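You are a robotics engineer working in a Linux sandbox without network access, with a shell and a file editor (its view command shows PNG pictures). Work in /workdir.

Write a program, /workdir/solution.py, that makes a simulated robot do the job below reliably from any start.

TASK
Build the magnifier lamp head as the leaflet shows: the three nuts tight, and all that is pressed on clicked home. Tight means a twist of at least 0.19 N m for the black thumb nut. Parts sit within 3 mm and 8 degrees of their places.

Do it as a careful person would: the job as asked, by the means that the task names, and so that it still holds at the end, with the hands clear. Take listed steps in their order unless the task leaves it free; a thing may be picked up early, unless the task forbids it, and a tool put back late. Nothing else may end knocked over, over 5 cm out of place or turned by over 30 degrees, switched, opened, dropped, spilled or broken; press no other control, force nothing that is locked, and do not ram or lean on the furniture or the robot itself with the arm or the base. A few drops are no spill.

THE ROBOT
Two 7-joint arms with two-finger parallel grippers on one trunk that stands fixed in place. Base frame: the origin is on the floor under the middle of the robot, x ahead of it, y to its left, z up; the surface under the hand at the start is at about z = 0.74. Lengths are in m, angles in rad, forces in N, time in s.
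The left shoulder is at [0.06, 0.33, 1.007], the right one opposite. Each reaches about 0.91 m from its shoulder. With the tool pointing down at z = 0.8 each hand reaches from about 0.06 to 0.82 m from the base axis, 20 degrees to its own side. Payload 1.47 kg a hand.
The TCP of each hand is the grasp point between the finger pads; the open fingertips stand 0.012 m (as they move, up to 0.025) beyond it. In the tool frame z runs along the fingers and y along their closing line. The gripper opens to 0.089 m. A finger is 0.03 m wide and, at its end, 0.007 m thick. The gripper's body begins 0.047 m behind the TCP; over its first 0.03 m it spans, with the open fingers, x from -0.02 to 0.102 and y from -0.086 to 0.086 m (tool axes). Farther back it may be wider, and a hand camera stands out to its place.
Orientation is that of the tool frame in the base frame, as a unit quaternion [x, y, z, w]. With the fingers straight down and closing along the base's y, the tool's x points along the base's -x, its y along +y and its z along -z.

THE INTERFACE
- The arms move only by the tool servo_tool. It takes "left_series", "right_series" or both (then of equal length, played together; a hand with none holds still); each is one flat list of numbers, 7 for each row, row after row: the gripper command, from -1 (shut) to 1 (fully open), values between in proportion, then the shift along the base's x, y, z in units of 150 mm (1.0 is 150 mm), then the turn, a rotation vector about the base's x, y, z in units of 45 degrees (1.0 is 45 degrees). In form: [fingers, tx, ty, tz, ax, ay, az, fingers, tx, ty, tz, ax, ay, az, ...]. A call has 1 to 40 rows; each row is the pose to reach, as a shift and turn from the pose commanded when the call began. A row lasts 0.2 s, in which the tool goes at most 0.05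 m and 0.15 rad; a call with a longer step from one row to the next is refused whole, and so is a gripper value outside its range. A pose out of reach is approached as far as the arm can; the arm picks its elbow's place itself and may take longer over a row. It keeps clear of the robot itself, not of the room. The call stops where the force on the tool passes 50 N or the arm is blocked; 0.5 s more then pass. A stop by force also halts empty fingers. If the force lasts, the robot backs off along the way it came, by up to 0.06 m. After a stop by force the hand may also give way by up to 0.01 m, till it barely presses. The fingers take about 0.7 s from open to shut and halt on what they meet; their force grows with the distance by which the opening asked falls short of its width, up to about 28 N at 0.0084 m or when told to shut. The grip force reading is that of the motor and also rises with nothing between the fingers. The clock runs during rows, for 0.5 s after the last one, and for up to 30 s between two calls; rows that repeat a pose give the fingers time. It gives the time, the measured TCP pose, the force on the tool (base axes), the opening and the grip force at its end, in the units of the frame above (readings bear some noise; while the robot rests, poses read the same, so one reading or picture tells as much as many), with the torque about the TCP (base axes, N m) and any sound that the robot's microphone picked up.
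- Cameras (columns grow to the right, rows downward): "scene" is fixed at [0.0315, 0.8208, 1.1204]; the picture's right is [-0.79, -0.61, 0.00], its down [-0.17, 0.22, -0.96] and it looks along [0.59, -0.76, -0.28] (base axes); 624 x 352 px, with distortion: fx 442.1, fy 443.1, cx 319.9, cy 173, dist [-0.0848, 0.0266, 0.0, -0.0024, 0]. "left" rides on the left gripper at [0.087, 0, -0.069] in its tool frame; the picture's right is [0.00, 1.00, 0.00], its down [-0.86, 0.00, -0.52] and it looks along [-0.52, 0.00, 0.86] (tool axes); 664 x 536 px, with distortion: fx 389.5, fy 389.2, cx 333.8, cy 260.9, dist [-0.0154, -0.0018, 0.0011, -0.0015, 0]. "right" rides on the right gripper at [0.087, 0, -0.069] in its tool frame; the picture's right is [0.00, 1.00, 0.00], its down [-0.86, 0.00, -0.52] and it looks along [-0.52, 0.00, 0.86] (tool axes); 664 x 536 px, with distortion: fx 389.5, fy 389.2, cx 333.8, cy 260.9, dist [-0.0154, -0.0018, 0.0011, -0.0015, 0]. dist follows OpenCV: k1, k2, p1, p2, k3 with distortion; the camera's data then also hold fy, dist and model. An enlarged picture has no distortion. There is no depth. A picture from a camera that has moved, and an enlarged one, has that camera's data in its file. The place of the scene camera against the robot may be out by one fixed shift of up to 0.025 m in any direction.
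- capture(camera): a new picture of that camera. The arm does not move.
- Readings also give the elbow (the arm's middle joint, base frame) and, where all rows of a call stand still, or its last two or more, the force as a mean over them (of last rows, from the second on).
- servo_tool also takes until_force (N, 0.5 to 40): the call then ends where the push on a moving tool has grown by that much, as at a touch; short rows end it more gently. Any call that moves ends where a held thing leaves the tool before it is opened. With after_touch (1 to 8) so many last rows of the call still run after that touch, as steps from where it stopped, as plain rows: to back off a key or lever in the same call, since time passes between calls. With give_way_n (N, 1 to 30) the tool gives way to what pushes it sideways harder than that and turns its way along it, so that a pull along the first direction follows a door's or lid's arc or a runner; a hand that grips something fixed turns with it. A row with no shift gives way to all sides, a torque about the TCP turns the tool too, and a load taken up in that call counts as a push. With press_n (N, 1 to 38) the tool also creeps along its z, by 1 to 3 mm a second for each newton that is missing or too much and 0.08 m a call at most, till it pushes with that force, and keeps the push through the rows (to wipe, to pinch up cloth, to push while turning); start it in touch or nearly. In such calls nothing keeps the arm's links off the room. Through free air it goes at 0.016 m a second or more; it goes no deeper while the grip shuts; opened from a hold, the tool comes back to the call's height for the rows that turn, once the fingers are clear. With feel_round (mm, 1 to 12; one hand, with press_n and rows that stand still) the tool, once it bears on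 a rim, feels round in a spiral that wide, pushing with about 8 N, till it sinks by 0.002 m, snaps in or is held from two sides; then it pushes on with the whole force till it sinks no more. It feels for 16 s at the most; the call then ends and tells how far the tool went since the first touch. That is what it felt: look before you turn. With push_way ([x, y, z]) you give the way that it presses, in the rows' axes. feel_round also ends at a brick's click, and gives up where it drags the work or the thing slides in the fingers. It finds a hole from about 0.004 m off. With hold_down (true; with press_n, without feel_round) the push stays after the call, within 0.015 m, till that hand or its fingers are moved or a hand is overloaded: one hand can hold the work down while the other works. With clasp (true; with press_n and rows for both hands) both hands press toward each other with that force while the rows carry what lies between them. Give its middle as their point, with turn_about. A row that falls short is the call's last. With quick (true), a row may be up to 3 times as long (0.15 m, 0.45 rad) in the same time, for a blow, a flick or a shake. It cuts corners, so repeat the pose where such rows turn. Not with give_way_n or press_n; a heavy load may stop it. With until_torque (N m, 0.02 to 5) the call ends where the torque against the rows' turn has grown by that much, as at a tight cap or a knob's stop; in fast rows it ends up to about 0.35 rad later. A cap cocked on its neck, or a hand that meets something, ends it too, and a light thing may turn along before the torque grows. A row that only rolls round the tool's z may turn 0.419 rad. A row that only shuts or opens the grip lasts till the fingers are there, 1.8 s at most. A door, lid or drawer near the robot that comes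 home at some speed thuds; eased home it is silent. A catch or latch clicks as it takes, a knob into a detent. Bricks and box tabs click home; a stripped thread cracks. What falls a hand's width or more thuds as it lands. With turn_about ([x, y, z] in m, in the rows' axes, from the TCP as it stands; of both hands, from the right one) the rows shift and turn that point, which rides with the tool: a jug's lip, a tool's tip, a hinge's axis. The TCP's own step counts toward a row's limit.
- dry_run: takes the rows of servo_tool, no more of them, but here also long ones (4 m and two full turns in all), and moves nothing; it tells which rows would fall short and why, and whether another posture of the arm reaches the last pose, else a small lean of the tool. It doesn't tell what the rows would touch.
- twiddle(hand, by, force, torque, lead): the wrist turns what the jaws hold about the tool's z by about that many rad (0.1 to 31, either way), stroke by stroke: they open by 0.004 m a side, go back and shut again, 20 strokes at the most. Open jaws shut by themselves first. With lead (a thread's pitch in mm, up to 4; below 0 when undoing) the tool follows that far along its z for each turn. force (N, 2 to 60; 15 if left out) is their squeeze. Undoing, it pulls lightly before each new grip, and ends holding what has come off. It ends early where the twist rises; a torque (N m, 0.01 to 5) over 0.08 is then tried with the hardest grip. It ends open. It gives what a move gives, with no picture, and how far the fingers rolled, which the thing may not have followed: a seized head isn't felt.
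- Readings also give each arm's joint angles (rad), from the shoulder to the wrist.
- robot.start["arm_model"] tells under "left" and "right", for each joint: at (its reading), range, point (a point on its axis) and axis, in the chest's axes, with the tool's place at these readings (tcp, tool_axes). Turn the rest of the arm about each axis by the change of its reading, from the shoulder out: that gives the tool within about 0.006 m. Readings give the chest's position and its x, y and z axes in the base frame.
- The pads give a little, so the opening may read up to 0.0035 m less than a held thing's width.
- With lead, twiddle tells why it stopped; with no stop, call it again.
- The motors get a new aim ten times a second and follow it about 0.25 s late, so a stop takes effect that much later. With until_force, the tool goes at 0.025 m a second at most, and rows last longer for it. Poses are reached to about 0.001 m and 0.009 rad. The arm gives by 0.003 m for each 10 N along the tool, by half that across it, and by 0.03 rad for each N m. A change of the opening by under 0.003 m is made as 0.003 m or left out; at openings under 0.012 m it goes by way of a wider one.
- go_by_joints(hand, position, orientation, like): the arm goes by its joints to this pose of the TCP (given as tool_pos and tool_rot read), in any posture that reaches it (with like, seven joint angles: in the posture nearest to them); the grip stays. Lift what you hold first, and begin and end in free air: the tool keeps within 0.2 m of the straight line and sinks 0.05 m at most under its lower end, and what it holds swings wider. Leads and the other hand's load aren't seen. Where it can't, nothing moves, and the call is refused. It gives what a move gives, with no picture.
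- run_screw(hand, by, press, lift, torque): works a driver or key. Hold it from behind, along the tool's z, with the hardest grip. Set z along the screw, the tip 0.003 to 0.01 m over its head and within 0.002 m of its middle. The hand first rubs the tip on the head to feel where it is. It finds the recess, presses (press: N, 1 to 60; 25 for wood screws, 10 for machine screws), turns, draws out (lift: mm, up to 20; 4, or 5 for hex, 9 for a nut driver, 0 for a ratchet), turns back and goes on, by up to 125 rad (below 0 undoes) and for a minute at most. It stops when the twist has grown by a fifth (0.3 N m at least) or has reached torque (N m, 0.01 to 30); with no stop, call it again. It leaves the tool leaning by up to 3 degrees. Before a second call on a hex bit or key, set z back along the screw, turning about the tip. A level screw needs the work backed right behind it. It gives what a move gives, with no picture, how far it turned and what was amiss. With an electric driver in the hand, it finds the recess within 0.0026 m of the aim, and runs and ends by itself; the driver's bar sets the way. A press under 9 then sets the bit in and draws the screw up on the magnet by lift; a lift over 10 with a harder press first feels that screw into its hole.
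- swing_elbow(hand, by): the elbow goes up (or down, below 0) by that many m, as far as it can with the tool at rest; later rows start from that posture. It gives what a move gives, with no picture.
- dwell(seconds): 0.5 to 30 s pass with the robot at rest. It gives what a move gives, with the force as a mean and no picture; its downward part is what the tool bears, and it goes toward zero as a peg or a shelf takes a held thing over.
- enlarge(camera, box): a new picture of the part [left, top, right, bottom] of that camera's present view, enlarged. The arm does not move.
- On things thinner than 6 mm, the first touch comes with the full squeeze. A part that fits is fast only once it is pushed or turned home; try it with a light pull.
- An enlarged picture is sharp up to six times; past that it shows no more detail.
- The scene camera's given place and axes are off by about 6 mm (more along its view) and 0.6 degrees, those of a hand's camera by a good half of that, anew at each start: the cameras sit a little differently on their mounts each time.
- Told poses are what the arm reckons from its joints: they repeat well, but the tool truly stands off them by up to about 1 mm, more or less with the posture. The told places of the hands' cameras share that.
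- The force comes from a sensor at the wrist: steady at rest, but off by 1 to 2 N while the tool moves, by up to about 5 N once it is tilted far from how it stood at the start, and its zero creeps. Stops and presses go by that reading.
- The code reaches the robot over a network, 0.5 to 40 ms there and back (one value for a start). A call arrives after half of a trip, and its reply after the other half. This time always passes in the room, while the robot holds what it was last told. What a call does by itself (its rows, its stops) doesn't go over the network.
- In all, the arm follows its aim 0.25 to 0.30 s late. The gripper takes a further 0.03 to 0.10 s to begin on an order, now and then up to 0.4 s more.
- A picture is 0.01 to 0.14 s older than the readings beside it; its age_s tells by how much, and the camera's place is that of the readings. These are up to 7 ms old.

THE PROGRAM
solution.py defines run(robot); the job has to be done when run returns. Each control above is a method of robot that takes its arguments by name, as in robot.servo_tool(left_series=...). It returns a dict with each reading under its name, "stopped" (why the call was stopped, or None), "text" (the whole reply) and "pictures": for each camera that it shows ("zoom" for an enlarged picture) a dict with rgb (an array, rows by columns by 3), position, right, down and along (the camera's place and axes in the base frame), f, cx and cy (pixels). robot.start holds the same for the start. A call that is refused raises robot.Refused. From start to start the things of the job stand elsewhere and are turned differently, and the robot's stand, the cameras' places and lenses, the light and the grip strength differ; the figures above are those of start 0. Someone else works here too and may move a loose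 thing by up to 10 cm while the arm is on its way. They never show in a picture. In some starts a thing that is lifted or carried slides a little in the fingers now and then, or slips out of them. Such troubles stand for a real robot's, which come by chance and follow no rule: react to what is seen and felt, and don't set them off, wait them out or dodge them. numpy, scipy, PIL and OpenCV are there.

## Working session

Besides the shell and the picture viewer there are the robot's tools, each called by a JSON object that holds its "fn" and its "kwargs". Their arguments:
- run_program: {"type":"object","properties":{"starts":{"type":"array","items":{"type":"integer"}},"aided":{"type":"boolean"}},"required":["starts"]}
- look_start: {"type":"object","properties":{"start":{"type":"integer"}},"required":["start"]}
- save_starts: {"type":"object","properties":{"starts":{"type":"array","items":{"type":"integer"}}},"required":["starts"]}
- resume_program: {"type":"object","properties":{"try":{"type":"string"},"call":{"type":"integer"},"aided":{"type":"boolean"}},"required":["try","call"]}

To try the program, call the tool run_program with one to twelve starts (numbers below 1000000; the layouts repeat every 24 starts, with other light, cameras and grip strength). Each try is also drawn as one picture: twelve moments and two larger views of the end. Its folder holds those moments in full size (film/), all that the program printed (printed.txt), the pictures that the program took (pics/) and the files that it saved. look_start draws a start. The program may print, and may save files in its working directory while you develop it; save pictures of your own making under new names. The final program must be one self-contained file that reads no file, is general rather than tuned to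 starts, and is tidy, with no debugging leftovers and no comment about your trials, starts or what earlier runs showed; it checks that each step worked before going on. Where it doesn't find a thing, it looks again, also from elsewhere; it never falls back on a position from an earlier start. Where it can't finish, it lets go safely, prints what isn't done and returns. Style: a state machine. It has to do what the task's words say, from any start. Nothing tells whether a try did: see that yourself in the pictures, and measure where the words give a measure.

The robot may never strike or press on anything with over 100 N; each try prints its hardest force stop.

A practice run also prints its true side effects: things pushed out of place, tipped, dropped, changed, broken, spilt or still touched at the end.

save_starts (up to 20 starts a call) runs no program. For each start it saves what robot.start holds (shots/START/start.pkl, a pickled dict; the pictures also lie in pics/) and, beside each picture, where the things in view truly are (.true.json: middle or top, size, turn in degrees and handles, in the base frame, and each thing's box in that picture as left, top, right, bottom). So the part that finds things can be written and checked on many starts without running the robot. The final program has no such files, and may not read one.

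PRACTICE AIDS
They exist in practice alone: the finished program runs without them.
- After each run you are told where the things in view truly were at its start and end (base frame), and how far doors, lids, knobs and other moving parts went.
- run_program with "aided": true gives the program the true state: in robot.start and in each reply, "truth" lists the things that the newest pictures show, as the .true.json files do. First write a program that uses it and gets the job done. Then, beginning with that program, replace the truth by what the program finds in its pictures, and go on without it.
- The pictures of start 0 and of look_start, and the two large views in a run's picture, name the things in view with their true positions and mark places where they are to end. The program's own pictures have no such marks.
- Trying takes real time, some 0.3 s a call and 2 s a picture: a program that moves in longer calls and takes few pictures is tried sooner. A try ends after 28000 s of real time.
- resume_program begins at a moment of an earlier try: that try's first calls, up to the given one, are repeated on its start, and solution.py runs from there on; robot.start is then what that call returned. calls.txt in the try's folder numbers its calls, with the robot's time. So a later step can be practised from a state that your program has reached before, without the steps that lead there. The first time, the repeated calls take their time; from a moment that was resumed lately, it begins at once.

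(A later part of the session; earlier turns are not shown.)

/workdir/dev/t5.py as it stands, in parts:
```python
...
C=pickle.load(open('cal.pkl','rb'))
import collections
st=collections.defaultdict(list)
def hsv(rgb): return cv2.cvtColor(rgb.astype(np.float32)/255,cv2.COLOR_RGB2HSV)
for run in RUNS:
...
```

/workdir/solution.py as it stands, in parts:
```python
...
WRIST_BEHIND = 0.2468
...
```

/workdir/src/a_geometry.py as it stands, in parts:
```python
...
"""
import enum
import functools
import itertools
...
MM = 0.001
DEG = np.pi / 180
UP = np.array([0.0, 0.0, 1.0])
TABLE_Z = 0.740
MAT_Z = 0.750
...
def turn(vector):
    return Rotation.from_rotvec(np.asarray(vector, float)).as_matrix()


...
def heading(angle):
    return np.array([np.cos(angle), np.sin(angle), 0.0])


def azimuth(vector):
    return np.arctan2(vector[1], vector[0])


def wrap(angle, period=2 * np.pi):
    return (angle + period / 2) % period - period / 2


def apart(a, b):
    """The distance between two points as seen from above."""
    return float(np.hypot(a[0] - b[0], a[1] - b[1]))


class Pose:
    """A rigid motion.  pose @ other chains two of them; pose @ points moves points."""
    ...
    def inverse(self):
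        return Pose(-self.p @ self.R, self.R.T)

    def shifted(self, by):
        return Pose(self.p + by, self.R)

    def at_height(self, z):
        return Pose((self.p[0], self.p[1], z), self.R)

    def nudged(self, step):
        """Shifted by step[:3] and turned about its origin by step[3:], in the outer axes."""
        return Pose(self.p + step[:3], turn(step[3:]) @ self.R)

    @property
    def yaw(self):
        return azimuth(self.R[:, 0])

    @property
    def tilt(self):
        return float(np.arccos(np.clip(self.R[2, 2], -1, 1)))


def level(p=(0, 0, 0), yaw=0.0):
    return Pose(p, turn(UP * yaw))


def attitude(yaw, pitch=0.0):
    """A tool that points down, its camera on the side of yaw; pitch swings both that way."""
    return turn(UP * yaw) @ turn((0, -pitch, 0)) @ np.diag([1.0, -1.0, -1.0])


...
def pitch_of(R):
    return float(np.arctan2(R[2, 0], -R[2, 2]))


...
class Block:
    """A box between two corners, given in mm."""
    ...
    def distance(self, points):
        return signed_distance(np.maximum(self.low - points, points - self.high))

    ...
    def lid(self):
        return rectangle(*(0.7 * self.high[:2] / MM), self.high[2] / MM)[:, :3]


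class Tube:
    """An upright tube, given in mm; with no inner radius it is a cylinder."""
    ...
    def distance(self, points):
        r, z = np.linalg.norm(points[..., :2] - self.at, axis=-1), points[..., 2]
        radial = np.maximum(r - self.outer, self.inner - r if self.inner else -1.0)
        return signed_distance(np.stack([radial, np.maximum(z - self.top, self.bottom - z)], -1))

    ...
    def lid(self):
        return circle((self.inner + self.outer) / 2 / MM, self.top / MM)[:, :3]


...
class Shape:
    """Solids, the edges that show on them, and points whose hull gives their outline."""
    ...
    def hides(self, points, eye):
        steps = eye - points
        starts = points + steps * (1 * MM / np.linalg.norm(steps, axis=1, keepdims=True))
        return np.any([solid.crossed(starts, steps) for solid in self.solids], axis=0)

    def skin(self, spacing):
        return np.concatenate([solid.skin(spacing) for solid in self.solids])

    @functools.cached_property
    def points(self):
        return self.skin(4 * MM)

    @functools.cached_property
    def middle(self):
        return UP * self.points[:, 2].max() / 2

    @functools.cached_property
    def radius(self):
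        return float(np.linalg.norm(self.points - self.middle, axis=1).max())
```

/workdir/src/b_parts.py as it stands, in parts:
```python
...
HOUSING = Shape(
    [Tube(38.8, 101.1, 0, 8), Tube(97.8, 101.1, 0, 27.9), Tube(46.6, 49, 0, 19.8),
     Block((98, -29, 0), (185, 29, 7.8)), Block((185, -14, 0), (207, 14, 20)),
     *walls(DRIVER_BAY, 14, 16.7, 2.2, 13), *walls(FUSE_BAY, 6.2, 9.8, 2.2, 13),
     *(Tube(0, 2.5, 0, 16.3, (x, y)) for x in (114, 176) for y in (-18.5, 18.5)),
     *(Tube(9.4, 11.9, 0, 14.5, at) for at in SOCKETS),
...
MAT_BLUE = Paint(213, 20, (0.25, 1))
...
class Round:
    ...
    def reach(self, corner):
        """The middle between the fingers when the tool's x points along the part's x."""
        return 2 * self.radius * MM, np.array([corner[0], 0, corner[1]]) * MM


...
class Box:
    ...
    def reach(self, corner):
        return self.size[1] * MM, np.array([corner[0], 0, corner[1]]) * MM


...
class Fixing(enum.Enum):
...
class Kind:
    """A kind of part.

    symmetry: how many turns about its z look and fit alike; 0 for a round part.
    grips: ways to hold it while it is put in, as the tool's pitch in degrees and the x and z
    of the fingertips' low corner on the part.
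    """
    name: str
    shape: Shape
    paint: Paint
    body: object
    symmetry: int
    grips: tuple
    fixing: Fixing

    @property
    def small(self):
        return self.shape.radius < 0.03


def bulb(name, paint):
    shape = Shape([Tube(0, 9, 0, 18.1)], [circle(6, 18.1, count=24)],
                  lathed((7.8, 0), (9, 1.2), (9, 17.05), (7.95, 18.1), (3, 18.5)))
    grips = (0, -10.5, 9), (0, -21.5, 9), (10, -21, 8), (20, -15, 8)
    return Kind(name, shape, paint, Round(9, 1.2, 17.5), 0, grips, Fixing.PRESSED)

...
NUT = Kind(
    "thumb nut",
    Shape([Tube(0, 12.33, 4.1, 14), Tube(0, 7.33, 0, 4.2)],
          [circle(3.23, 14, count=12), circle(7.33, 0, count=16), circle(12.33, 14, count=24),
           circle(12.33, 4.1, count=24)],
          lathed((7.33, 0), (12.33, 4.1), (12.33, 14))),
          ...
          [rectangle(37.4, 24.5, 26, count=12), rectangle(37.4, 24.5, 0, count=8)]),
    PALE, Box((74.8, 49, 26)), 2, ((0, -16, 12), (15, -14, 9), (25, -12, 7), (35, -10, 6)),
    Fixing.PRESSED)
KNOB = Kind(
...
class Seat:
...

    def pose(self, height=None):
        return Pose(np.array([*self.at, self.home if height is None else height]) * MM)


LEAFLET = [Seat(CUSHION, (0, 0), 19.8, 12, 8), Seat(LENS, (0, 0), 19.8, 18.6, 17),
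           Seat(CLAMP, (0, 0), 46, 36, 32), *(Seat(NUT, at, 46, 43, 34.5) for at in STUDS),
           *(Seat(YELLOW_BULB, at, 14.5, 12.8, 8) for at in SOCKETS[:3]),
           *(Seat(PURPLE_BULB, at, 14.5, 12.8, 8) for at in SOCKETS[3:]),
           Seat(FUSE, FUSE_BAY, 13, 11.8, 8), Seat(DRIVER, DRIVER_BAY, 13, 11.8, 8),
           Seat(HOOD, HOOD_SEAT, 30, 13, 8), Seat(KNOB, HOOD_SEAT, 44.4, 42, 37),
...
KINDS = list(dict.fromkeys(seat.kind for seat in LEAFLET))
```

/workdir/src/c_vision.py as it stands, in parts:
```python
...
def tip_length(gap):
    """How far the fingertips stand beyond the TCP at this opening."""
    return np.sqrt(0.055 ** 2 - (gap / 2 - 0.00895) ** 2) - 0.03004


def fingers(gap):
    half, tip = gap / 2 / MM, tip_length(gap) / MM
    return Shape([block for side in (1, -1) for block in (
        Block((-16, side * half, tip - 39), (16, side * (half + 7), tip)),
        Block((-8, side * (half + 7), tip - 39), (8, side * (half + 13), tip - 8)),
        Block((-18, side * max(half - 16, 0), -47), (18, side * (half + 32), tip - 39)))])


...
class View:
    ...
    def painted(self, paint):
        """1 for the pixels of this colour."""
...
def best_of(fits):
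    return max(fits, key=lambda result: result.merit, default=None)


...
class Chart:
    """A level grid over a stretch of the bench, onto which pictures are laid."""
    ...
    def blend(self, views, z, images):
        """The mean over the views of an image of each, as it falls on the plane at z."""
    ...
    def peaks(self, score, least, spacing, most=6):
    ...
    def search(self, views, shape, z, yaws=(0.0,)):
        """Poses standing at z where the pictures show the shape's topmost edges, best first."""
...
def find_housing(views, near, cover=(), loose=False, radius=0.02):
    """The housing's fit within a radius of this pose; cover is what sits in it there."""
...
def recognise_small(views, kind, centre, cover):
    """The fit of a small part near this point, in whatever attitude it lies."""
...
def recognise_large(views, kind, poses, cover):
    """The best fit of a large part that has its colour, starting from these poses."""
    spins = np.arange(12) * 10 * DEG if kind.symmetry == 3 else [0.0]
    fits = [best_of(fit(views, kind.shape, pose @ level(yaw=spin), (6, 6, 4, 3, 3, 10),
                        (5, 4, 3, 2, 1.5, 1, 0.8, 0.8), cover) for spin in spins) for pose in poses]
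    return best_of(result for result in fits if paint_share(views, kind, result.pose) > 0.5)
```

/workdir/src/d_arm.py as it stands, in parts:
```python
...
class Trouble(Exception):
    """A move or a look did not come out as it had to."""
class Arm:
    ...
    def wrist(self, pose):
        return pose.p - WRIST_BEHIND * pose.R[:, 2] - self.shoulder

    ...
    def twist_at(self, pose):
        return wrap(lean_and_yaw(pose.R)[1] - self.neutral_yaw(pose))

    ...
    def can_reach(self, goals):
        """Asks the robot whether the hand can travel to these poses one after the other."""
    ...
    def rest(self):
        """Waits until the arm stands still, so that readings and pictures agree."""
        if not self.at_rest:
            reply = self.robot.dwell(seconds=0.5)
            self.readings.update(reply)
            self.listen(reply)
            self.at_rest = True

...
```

```bash
cd /workdir && python3 - <<'EOF'
s=open('src/a_geometry.py').read()
old=s[s.index('    @functools.cached_property\n    def points'):]
new='''    @functools.cached_property
    def points(self):
        return self.skin(4 * MM) if self.hull is None else self.hull

    @property
    def height(self):
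        return 2 * self.middle[2]

    @functools.cached_property
    def middle(self):
        return UP * self.skin(0.05)[:, 2].max() / 2

    @functools.cached_property
    def radius(self):
        return float(np.linalg.norm(self.skin(0.05) - self.middle, axis=1).max())
'''
open('src/a_geometry.py','w').write(s.replace(old,new))
EOF
cat > src/e_bench.py <<'EOF'


# ---------------------------------------------------------------------------------------------
# What is known of the bench
# ---------------------------------------------------------------------------------------------

@dataclass(eq=False)
class Thing:
    """A loose part.  Until it has been seen from near by, only its middle may be known."""
    kind: Kind
    pose: Pose
    known: bool = True

    @property
    def middle(self):
        return self.pose @ self.kind.shape.middle

    def obstacle(self):
        if self.known:
            return self.kind.shape, self.pose
        radius = self.kind.shape.radius / MM
        return Shape([Tube(0, radius + 1, -10, 1.6 * radius)]), self.pose.at_height(MAT_Z)


class Bench:
    """The mat, the leaflet behind it, the housing with what sits in it, and the loose parts."""

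    def __init__(self, housing):
        self.housing = housing
        self.seated = {}
        self.things = []
        self.mat = self.leaflet = None

    def cover(self):
        """The shapes and poses of the parts that sit in the housing."""
        return [(seat.kind.shape, self.housing @ pose) for seat, pose in self.seated.items()]

    def obstacles(self, but=None):
        return [self.leaflet, (HOUSING, self.housing), *self.cover(),
                *(thing.obstacle() for thing in self.things if thing is not but)]

    def above_ground(self, points):
        shape, pose = self.mat
        return np.minimum(points[..., 2] - TABLE_Z, shape.distance(pose.inverse() @ points))

    def room(self, points, but=None, enough=0.01):
        """How far each point is from the nearest obstacle, up to what is enough."""
        room = np.full(len(points), enough)
        for shape, pose in self.obstacles(but):
            near = np.linalg.norm(points - pose @ shape.middle, axis=1) < shape.radius + enough
            if near.any():
                room[near] = np.minimum(room[near], shape.distance(pose.inverse() @ points[near]))
        return room

    def clearance(self, points, but=None):
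        """The least distance from the obstacles; below 0 also for points that graze the ground."""
        if self.above_ground(points).min() < 1 * MM:
            return -1 * MM
        return self.room(points, but).min()

    def free_spots(self, thing):
        """Places on the mat with room for the thing, and how much room there is to spare."""
        (shape, pose), radius = self.mat, thing.kind.shape.radius
        half = shape.solids[0].high[:2] - min(radius + 0.01, 0.07)
        grid = itertools.product(*(np.linspace(-h, h, int(h / 0.01)) for h in half), [4 * MM])
        spots = pose @ np.array(list(grid))
        spare = self.room(spots, thing, radius + 0.045) - radius
        free = (spare > (0.022 if thing.kind.small else 0.004)) & (
            np.linalg.norm(spots - self.housing.p, axis=1) > 0.1)
        return spots[free] - 4 * MM * UP, spare[free]

    def misfit(self, pose, seat):
        """How far a part at this pose is beside its seat, how high it is in mm, and its tilt."""
        inside = self.housing.inverse() @ pose
        return apart(inside.p, seat.pose().p), inside.p[2] / MM, inside.tilt

    def sits_in(self, thing, seat):
        beside, height, tilt = self.misfit(thing.pose, seat)
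        return beside < 2.5 * MM and height < seat.entered and tilt < seat.kind.tilt_allowed

    def find_mat(self, views):
        chart = Chart(self.housing.p[:2] - (0.3, 0.55), self.housing.p[:2] + (0.35, 0.55))
        blue = chart.blend(views, MAT_Z, [view.painted(MAT_BLUE) for view in views]) > 0.5
        blue = cv2.morphologyEx(blue.astype(np.uint8), cv2.MORPH_OPEN, np.ones((7, 7)))
        borders = cv2.findContours(blue, cv2.RETR_EXTERNAL, cv2.CHAIN_APPROX_NONE)[0]
        borders = [border for border in borders if cv2.contourArea(border) * chart.CELL ** 2 > 0.01]
        if not borders:
            raise Trouble("the mat is not in sight")
        cells = np.concatenate(borders)[:, 0]
        axes = level(yaw=wrap(cv2.minAreaRect(cells)[2] * DEG, np.pi / 2))
        points = (chart.points(MAT_Z)[cells[:, 1], cells[:, 0]] @ axes.R)[:, :2]
        low, high = (np.array([np.median(row[abs(row - end(row)) < 7 * MM]) for row in points.T])
                     for end in (np.min, np.max))
        x, y = (high - low) / 2 / MM + 1
        pose = axes @ Pose((*(low + high) / 2, MAT_Z))
        self.mat = Shape([Block((-x, -y, -20), (x, y, 0))]), pose
        self.leaflet = (Shape([Block((0, -240, -150), (300, 240, 0))]),
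                        pose @ Pose((x * MM + 0.012, 0, TABLE_Z - MAT_Z), turn((0, -52 * DEG, 0))))

    def chart(self, margin):
        shape, pose = self.mat
        half = shape.solids[0].high[:2] + margin
        return Chart(pose.p[:2] - half, pose.p[:2] + half)

    def find_small(self, views, kind, margin):
        """Patches of the kind's colour, the likeliest first."""
        chart, z = self.chart(margin), MAT_Z + 5 * MM
        score = chart.blend(views, z, [view.painted(kind.paint) for view in views])
        score = cv2.GaussianBlur(score, (0, 0), 5 * MM / chart.CELL)
        within = np.linalg.norm(chart.points(MAT_Z) - self.housing.p, axis=-1) < 0.11
        places = [np.append(place, z) for place, _ in
                  chart.peaks(np.where(within, 0.5 * score, score), 0.22, 0.02, most=10)]
        alike = [(shape, pose) for shape, pose in self.obstacles() if shape in
                 [other.shape for other in KINDS if other.paint == kind.paint]]
        return [Thing(kind, Pose(place - kind.shape.middle), known=False) for place in places
                if all(shape.distance(pose.inverse() @ np.append(place[:2], pose.p[2] + 5 * MM))
                       > 8 * MM for shape, pose in alike)]

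    def find_large(self, views, kind, chart):
        yaws = np.arange(36 if kind.symmetry == 2 else 1) * 5 * DEG
        poses = [pose for pose in chart.search(views, kind.shape, MAT_Z, yaws)
                 if apart(pose.p, self.housing.p) > 0.03]
        result = recognise_large(views, kind, poses, [(HOUSING, self.housing), *self.cover()])
        return [Thing(kind, result.pose)] if result and result.share > 0.4 else []

    def take_stock(self, views, kinds, margin):
        """Lists the loose parts of these kinds, on the mat and up to a margin round it."""
        self.things = []
        for kind in sorted(kinds, key=lambda kind: kind.small):
            self.things += (self.find_small(views, kind, margin) if kind.small else
                            self.find_large(views, kind, self.chart(margin + 0.1)))

    def recognise(self, views, thing):
        """The thing's pose in pictures from near by, or None if it is not there."""
        kind, cover = thing.kind, [(HOUSING, self.housing), *self.cover()]
        fits = []
        if thing.known:
            fits.append(fit(views, kind.shape, thing.pose, (5, 5, 5, 6, 6, 8),
                            (4, 3, 2, 1.5, 1, 0.8, 0.7), cover))
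        if kind.small:
            fits.append(recognise_small(views, kind, thing.middle, cover))
        elif not fits or fits[0].share < 0.75:
            span = kind.shape.radius + 0.03
            chart = Chart(thing.middle[:2] - span, thing.middle[:2] + span)
            yaws = np.arange(36 if kind.symmetry == 2 else 1) * 5 * DEG
            poses = chart.search(views, kind.shape, max(thing.pose.p[2], MAT_Z), yaws)
            fits.append(recognise_large(views, kind, poses[:3], cover))
        best = best_of(filter(None, fits))
        return best.pose if best and best.share > 0.6 and best.matched > 50 else None

    def locate(self, views, held=()):
        """Brings the housing's pose up to date from pictures taken over it."""
        cover = [*self.cover(), *held]
        result = fit(views, HOUSING, self.housing, (5, 5, 1.5, 0.2, 0.2, 5),
                     (3, 2, 1.5, 1, 0.8, 0.8), cover)
        if result.share < 0.62:
            result = find_housing(views, self.housing, self.cover(), radius=0.12)
            if result is None:
                raise Trouble("the housing is not in sight")
        self.housing = level(result.pose.p, result.pose.yaw)
EOF
cat > src/f_plans.py <<'EOF'


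# ---------------------------------------------------------------------------------------------
# The choice of grasps
# ---------------------------------------------------------------------------------------------

SPINS = np.arange(24) * 15 * DEG
PITCH_RANGE = -12 * DEG, 67 * DEG
TOPPLE_LIMIT = 24 * DEG
TOOL_BODY = Shape([Block((-20, -50, -77), (20, 50, -47)), Block((-32, -50, -120), (35, 50, -77)),
                   Block((60, -25, -95), (105, 25, -47)), Block((-57, -25, -120), (-31, 25, -78)),
                   *(Tube(0, 48, z - 30, z) for z in range(-120, -300, -30))])


@functools.lru_cache(maxsize=None)
def tool_points(*gaps):
    """Points all over the tool, with its fingers at each of these openings."""
    return np.concatenate([TOOL_BODY.skin(16 * MM),
                           *(block.skin(max(4 * MM, (block.high - block.low).min() / 2))
                             for gap in gaps for block in fingers(gap).solids)])


def tool_at(corner, pitch, gap):
    """The tool's pose with the low corner of its fingertips at this point."""
    R = attitude(0.0, pitch)
    return Pose(corner - R @ (-16 * MM, 0, tip_length(gap)), R)


@dataclass
class Plan:
    """How an arm takes a thing, and where it brings it: to the seat, or else to a rest."""
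    arm: Arm
    thing: Thing
    grasp: Pose
    width: float
    opening: float
    merit: float
    spin: float = None
    release_pitch: float = 0.0
    rest: Pose = None

    @property
    def pick(self):
        """The tool's pose at the thing; it leans a little where the arm is too short otherwise."""
        tool = self.thing.pose @ self.grasp
        lean = np.clip((7 * MM - self.arm.slack(tool)) / WRIST_BEHIND, 0, 5 * DEG)
        if self.thing.kind.small or not lean:
            return tool
        tip = tool @ (UP * tip_length(self.width))
        R = turn(np.cross(heading(azimuth(self.arm.wrist(tool))), UP) * lean)
        return Pose(tip + R @ (tool.p - tip), R @ tool.R)


class Planner:
    def __init__(self, bench, arms):
        self.bench, self.arms = bench, arms

    def rate(self, arm, tool, gaps, but=None, least=1 * MM):
        """From 0 to 2 for a pose in reach and clear of things, else minus infinity."""
        comfort = arm.comfort(tool)
        if comfort < 0:
            return -np.inf
        clearance = self.bench.clearance(tool @ tool_points(*gaps), but)
        return comfort + min(clearance / (5 * MM), 1) if clearance >= least else -np.inf

    def at_seat(self, seat, spin, grasp, height):
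        return self.bench.housing @ seat.pose(height) @ level(yaw=spin) @ grasp

    def seatings(self, arm, seat, thing):
        """For each of the kind's grips: its grasp, its width, and its rating at each spin."""
        kind = seat.kind
        for pitch, *corner in kind.grips:
            width, point = kind.body.reach(corner)
            grasp = tool_at(point, pitch * DEG, width)
            spins = SPINS[::12] if kind.symmetry == 2 else SPINS
            ratings = {spin: self.rate(arm, self.at_seat(seat, spin, grasp, seat.clear_at),
                                       (width, width + kind.letting_go), thing) - pitch / 50
                       for spin in spins}
            yield grasp, width, {spin: r for spin, r in ratings.items() if r > -np.inf}

    def to_seat(self, thing, seat):
        """The best plan that takes a standing thing straight to its seat, if there is one."""
        kind, plans = thing.kind, []
        if thing.pose.tilt > 6 * DEG:
            return None
        for arm in self.arms:
            for grasp, width, seatings in self.seatings(arm, seat, thing):
                spins = SPINS[::12] if kind.symmetry == 2 else SPINS
                for spin in spins if seatings else ():
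                    plan = Plan(arm, thing, level(yaw=spin) @ grasp, width, width + 11 * MM, 0.0)
                    pick = plan.pick
                    rating = self.rate(arm, pick, (width, plan.opening), thing, 1.5 * MM)
                    options = [
                        (there - 0.25 * abs(arm.twist_at(pick) - arm.twist_at(
                            self.at_seat(seat, other, grasp, seat.entered))), other - spin)
                        for other, there in seatings.items() if rating > -np.inf
                        if not kind.symmetry or abs(wrap((other - spin) * kind.symmetry)) < 0.01]
                    if options:
                        there, plan.spin = max(options)
                        plan.merit = rating + there + arm.slack(pick)
                        plans.append(plan)
        plans.sort(key=lambda plan: -plan.merit)
        return next((plan for plan in plans[:8] if plan.arm.can_reach(
            [plan.pick, self.at_seat(seat, plan.spin, plan.grasp, seat.entered)])), None)

    def loose_grasps(self, thing):
        """Grasps from which the thing can be set down again, rated higher if it then stands."""
        shape, up = thing.kind.shape, thing.pose.R[2]
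        aside, deep = (grid.ravel() * MM for grid in
                       np.meshgrid(np.arange(-15, 16, 2.5), np.arange(-4, 14, 1.0)))
        shifts = np.column_stack([aside, 0 * aside, deep])
        holds = [hold for hold in thing.kind.body.holds(up) if abs(hold.axis @ up) < 0.4]
        for hold, sign, pitch in itertools.product(holds, (1, -1), (-10, -5, 0, 5, 12, 22, 35)):
            y = sign * hold.axis
            down = np.cross(y, np.cross(y, up))
            z = turn(y * pitch * DEG) @ down / np.linalg.norm(down)
            tip = UP * tip_length(hold.width)
            R = np.transpose([np.cross(y, z), y, z])
            base = Pose(hold.contacts.mean(axis=0) - R @ tip, R)
            inside = base.inverse() @ hold.contacts - tip - shifts[:, None]
            touching = (abs(inside[..., 0]) < 15 * MM) & (inside[..., 2] < -2 * MM)
            cover = touching.mean(axis=1)
            depth = -(inside[..., 2] * touching).sum(axis=1) / np.maximum(touching.sum(axis=1), 1)
            ends = np.array([tip + (x * MM, side * (hold.width / 2 + out * MM), 0) for side in (1, -1)
                             for x in range(-16, 17, 4) for out in (0, 12)])
            height = self.bench.above_ground(thing.pose @ base @ (ends + shifts[:, None])).min(axis=1)
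            merits = (np.minimum(cover / 0.6, 1) + np.minimum(depth / (12 * MM), 0.5)
                      + np.minimum(height / (8 * MM), 0.3) - abs(aside) / 0.05 - abs(pitch) / 100)
            for quarters in (0, 1, -1) if abs(y[2]) < 0.5 else (None,):
                wanted = pitch * DEG if quarters is None else wrap(pitch_of(R) - quarters * 90 * DEG)
                release = np.clip(wanted, *PITCH_RANGE)
                upward = attitude(0.0, release)[2]
                foot = (base.inverse() @ shape.points @ upward).min() - shifts @ upward
                usable = ((cover > 0.3) & (height > 1.8 * MM)
                          & ((tool_points(hold.width) @ upward).min() - foot > 2 * MM))
                if abs(wanted - release) < TOPPLE_LIMIT and usable.any():
                    rated = np.where(usable, merits, -np.inf) - abs(wanted - release) * 1.5
                    for side in (aside < -5 * MM, abs(aside) <= 5 * MM, aside > 5 * MM):
                        best = np.where(side, rated, -np.inf).argmax()
                        if side[best] and usable[best]:
                            yield (rated[best] + 3 * (quarters == 0), base @ Pose(shifts[best]),
                                   hold.width, release)

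    def to_rest(self, thing, seat):
        """The best plan that sets the thing down where and how it is easier to take."""
        plans = []
        grasps = sorted(self.loose_grasps(thing), key=lambda grasp: -grasp[0])
        for merit, grasp, width, release in grasps:
            if plans and merit + 1 < max(plan.merit for plan in plans) - 0.3 and len(plans) > 5:
                break
            for arm in self.arms:
                plan = Plan(arm, thing, grasp, width, width + 10 * MM, merit, release_pitch=release)
                rating = self.rate(arm, plan.pick, (width, plan.opening), thing, 1.5 * MM)
                if rating > -np.inf:
                    plan.merit += rating / 2
                    plans.append(plan)
        plans.sort(key=lambda plan: -plan.merit)
        finishers = [arm for arm in self.arms
                     if any(ratings for *_, ratings in self.seatings(arm, seat, thing))]
        tried = collections.Counter()
        for plan in plans:
            sort = plan.arm, plan.release_pitch > 40 * DEG
            tried[sort] += 1
            if tried[sort] <= 4 and plan.arm.can_reach([plan.pick]):
                plan.rest = self.rest_for(plan, finishers, [plan.pick])
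                if plan.rest:
                    return plan
        return None

    def rest_for(self, plan, finishers, before=()):
        """A pose of the tool that sets the thing on a free spot within the finishers' reach."""
        arm, thing, shape = plan.arm, plan.thing, plan.thing.kind.shape
        spots, spare = self.bench.free_spots(thing)
        stretch = np.min([np.linalg.norm((spots - other.shoulder)[:, :2], axis=1)
                          for other in finishers or [arm]], axis=0)
        cost = (np.linalg.norm(spots - thing.middle, axis=1) - 5 * spare
                + 5 * np.maximum(stretch - 0.62, 0) + 5 * np.maximum(0.3 - stretch, 0))
        twist, asked, choices = arm.twist_at(plan.pick), 0, []
        for index in np.argsort(cost)[:150]:
            if any(apart(spots[index], other) < 0.03 for other in choices):
                continue
            choices.append(spots[index])
            options = []
            for yaw in SPINS:
                tool = Pose(R=attitude(yaw, plan.release_pitch))
                held = tool @ plan.grasp.inverse()
                tool.p = (spots[index] - (held @ shape.middle) * (1, 1, 0)
                          - UP * (held @ shape.points)[:, 2].min())
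                outward = heading(azimuth(spots[index] - arm.shoulder))
                rating = self.rate(arm, tool, (plan.width, plan.opening), thing, 4 * MM)
                options.append((rating - 0.15 * abs(arm.twist_at(tool) - twist)
                                + 0.7 * held.R[:, 2] @ outward, yaw, tool))
            rating, _, tool = max(options)
            if rating > 0.5:
                if arm.can_reach([*before, tool]):
                    return tool
                asked += 1
                if asked == 4:
                    break
        return None

    def for_press(self, seat, arms):
        """An arm, and its pose with the fingertips on the seated part's top."""
        kind, options = seat.kind, []
        top = UP * kind.shape.solids[0].lid()[0, 2]
        for arm, pitch, spin in itertools.product(arms, (0, 12, 24, 36), SPINS):
            corner = top - (0 if pitch else 16 * MM, 0, 0)
            tool = self.at_seat(seat, spin, tool_at(corner, pitch * DEG, kind.straddle), seat.home)
            rating = self.rate(arm, tool, (kind.straddle,), least=2 * MM)
            options.append((rating - pitch / 30 - 0.1 * abs(arm.twist_at(tool) - arm.twist)
                            + 0.5 * (arm is arms[0]), len(options), arm, tool))
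        for rating, _, arm, tool in sorted(options, reverse=True)[:8]:
            if rating > -np.inf and arm.can_reach([tool]):
                return arm, tool
        raise Trouble(f"no hand can press the {kind.name} home")

    def for_drawing_near(self):
        """The least shift of the housing that lets a hand stand upright over each stud."""
        housing = self.bench.housing
        studs = [housing @ seat.pose(70).p for seat in LEAFLET if seat.kind is NUT]
        others = [thing.obstacle() for thing in self.bench.things]
        options = []
        for length, angle in itertools.product(np.arange(0, 42, 2) * MM, SPINS):
            shift = length * heading(angle)
            slack = min(max(arm.slack(Pose(stud + shift, attitude(0.0))) for arm in self.arms)
                        for stud in studs)
            if slack > (12 * MM if length else 8 * MM):
                if not length:
                    return None
                skin = housing.shifted(shift) @ HOUSING.skin(0.015)
                room = min((shape.distance(pose.inverse() @ skin).min() for shape, pose in others),
                           default=1)
                options.append((length - 3 * min(room, 4 * MM), angle, shift))
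        if not options:
            raise Trouble("the housing is out of reach")
        return min(options)[2]
EOF
python3 - <<'EOF'
s=open('/workdir/src/a_geometry.py').read()
s=s.replace('import enum\n','import collections\nimport enum\n')
open('/workdir/src/a_geometry.py','w').write(s)
s=open('/workdir/src/b_parts.py').read()
s=s.replace('''    of the fingertips' low corner on the part.
''','''    of the fingertips' low corner on the part.
    straddle: the opening of the fingers while they press on its top.
''')
s=s.replace('''    fixing: Fixing

    @property
    def small(self):
        return self.shape.radius < 0.03
''','''    fixing: Fixing
    straddle: float = 0.0
    letting_go: float = 6 * MM

    @property
    def small(self):
        return self.shape.radius < 0.03

    @property
    def tilt_allowed(self):
        return (8 if self.small else 3) * DEG
''')
s=s.replace('''(35, -10, 6)),
    Fixing.PRESSED)''','''(35, -10, 6)),
    Fixing.PRESSED, straddle=18 * MM)''')
s=s.replace('''    def pose(self, height=None):''','''    @property
    def clear_at(self):
        """The height down to which the fingers have to be able to bring it."""
        return self.home if self.kind.fixing is Fixing.PRESSED else self.entered

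    def pose(self, height=None):''')
open('/workdir/src/b_parts.py','w').write(s)
EOF
```

```text
(no output)
```

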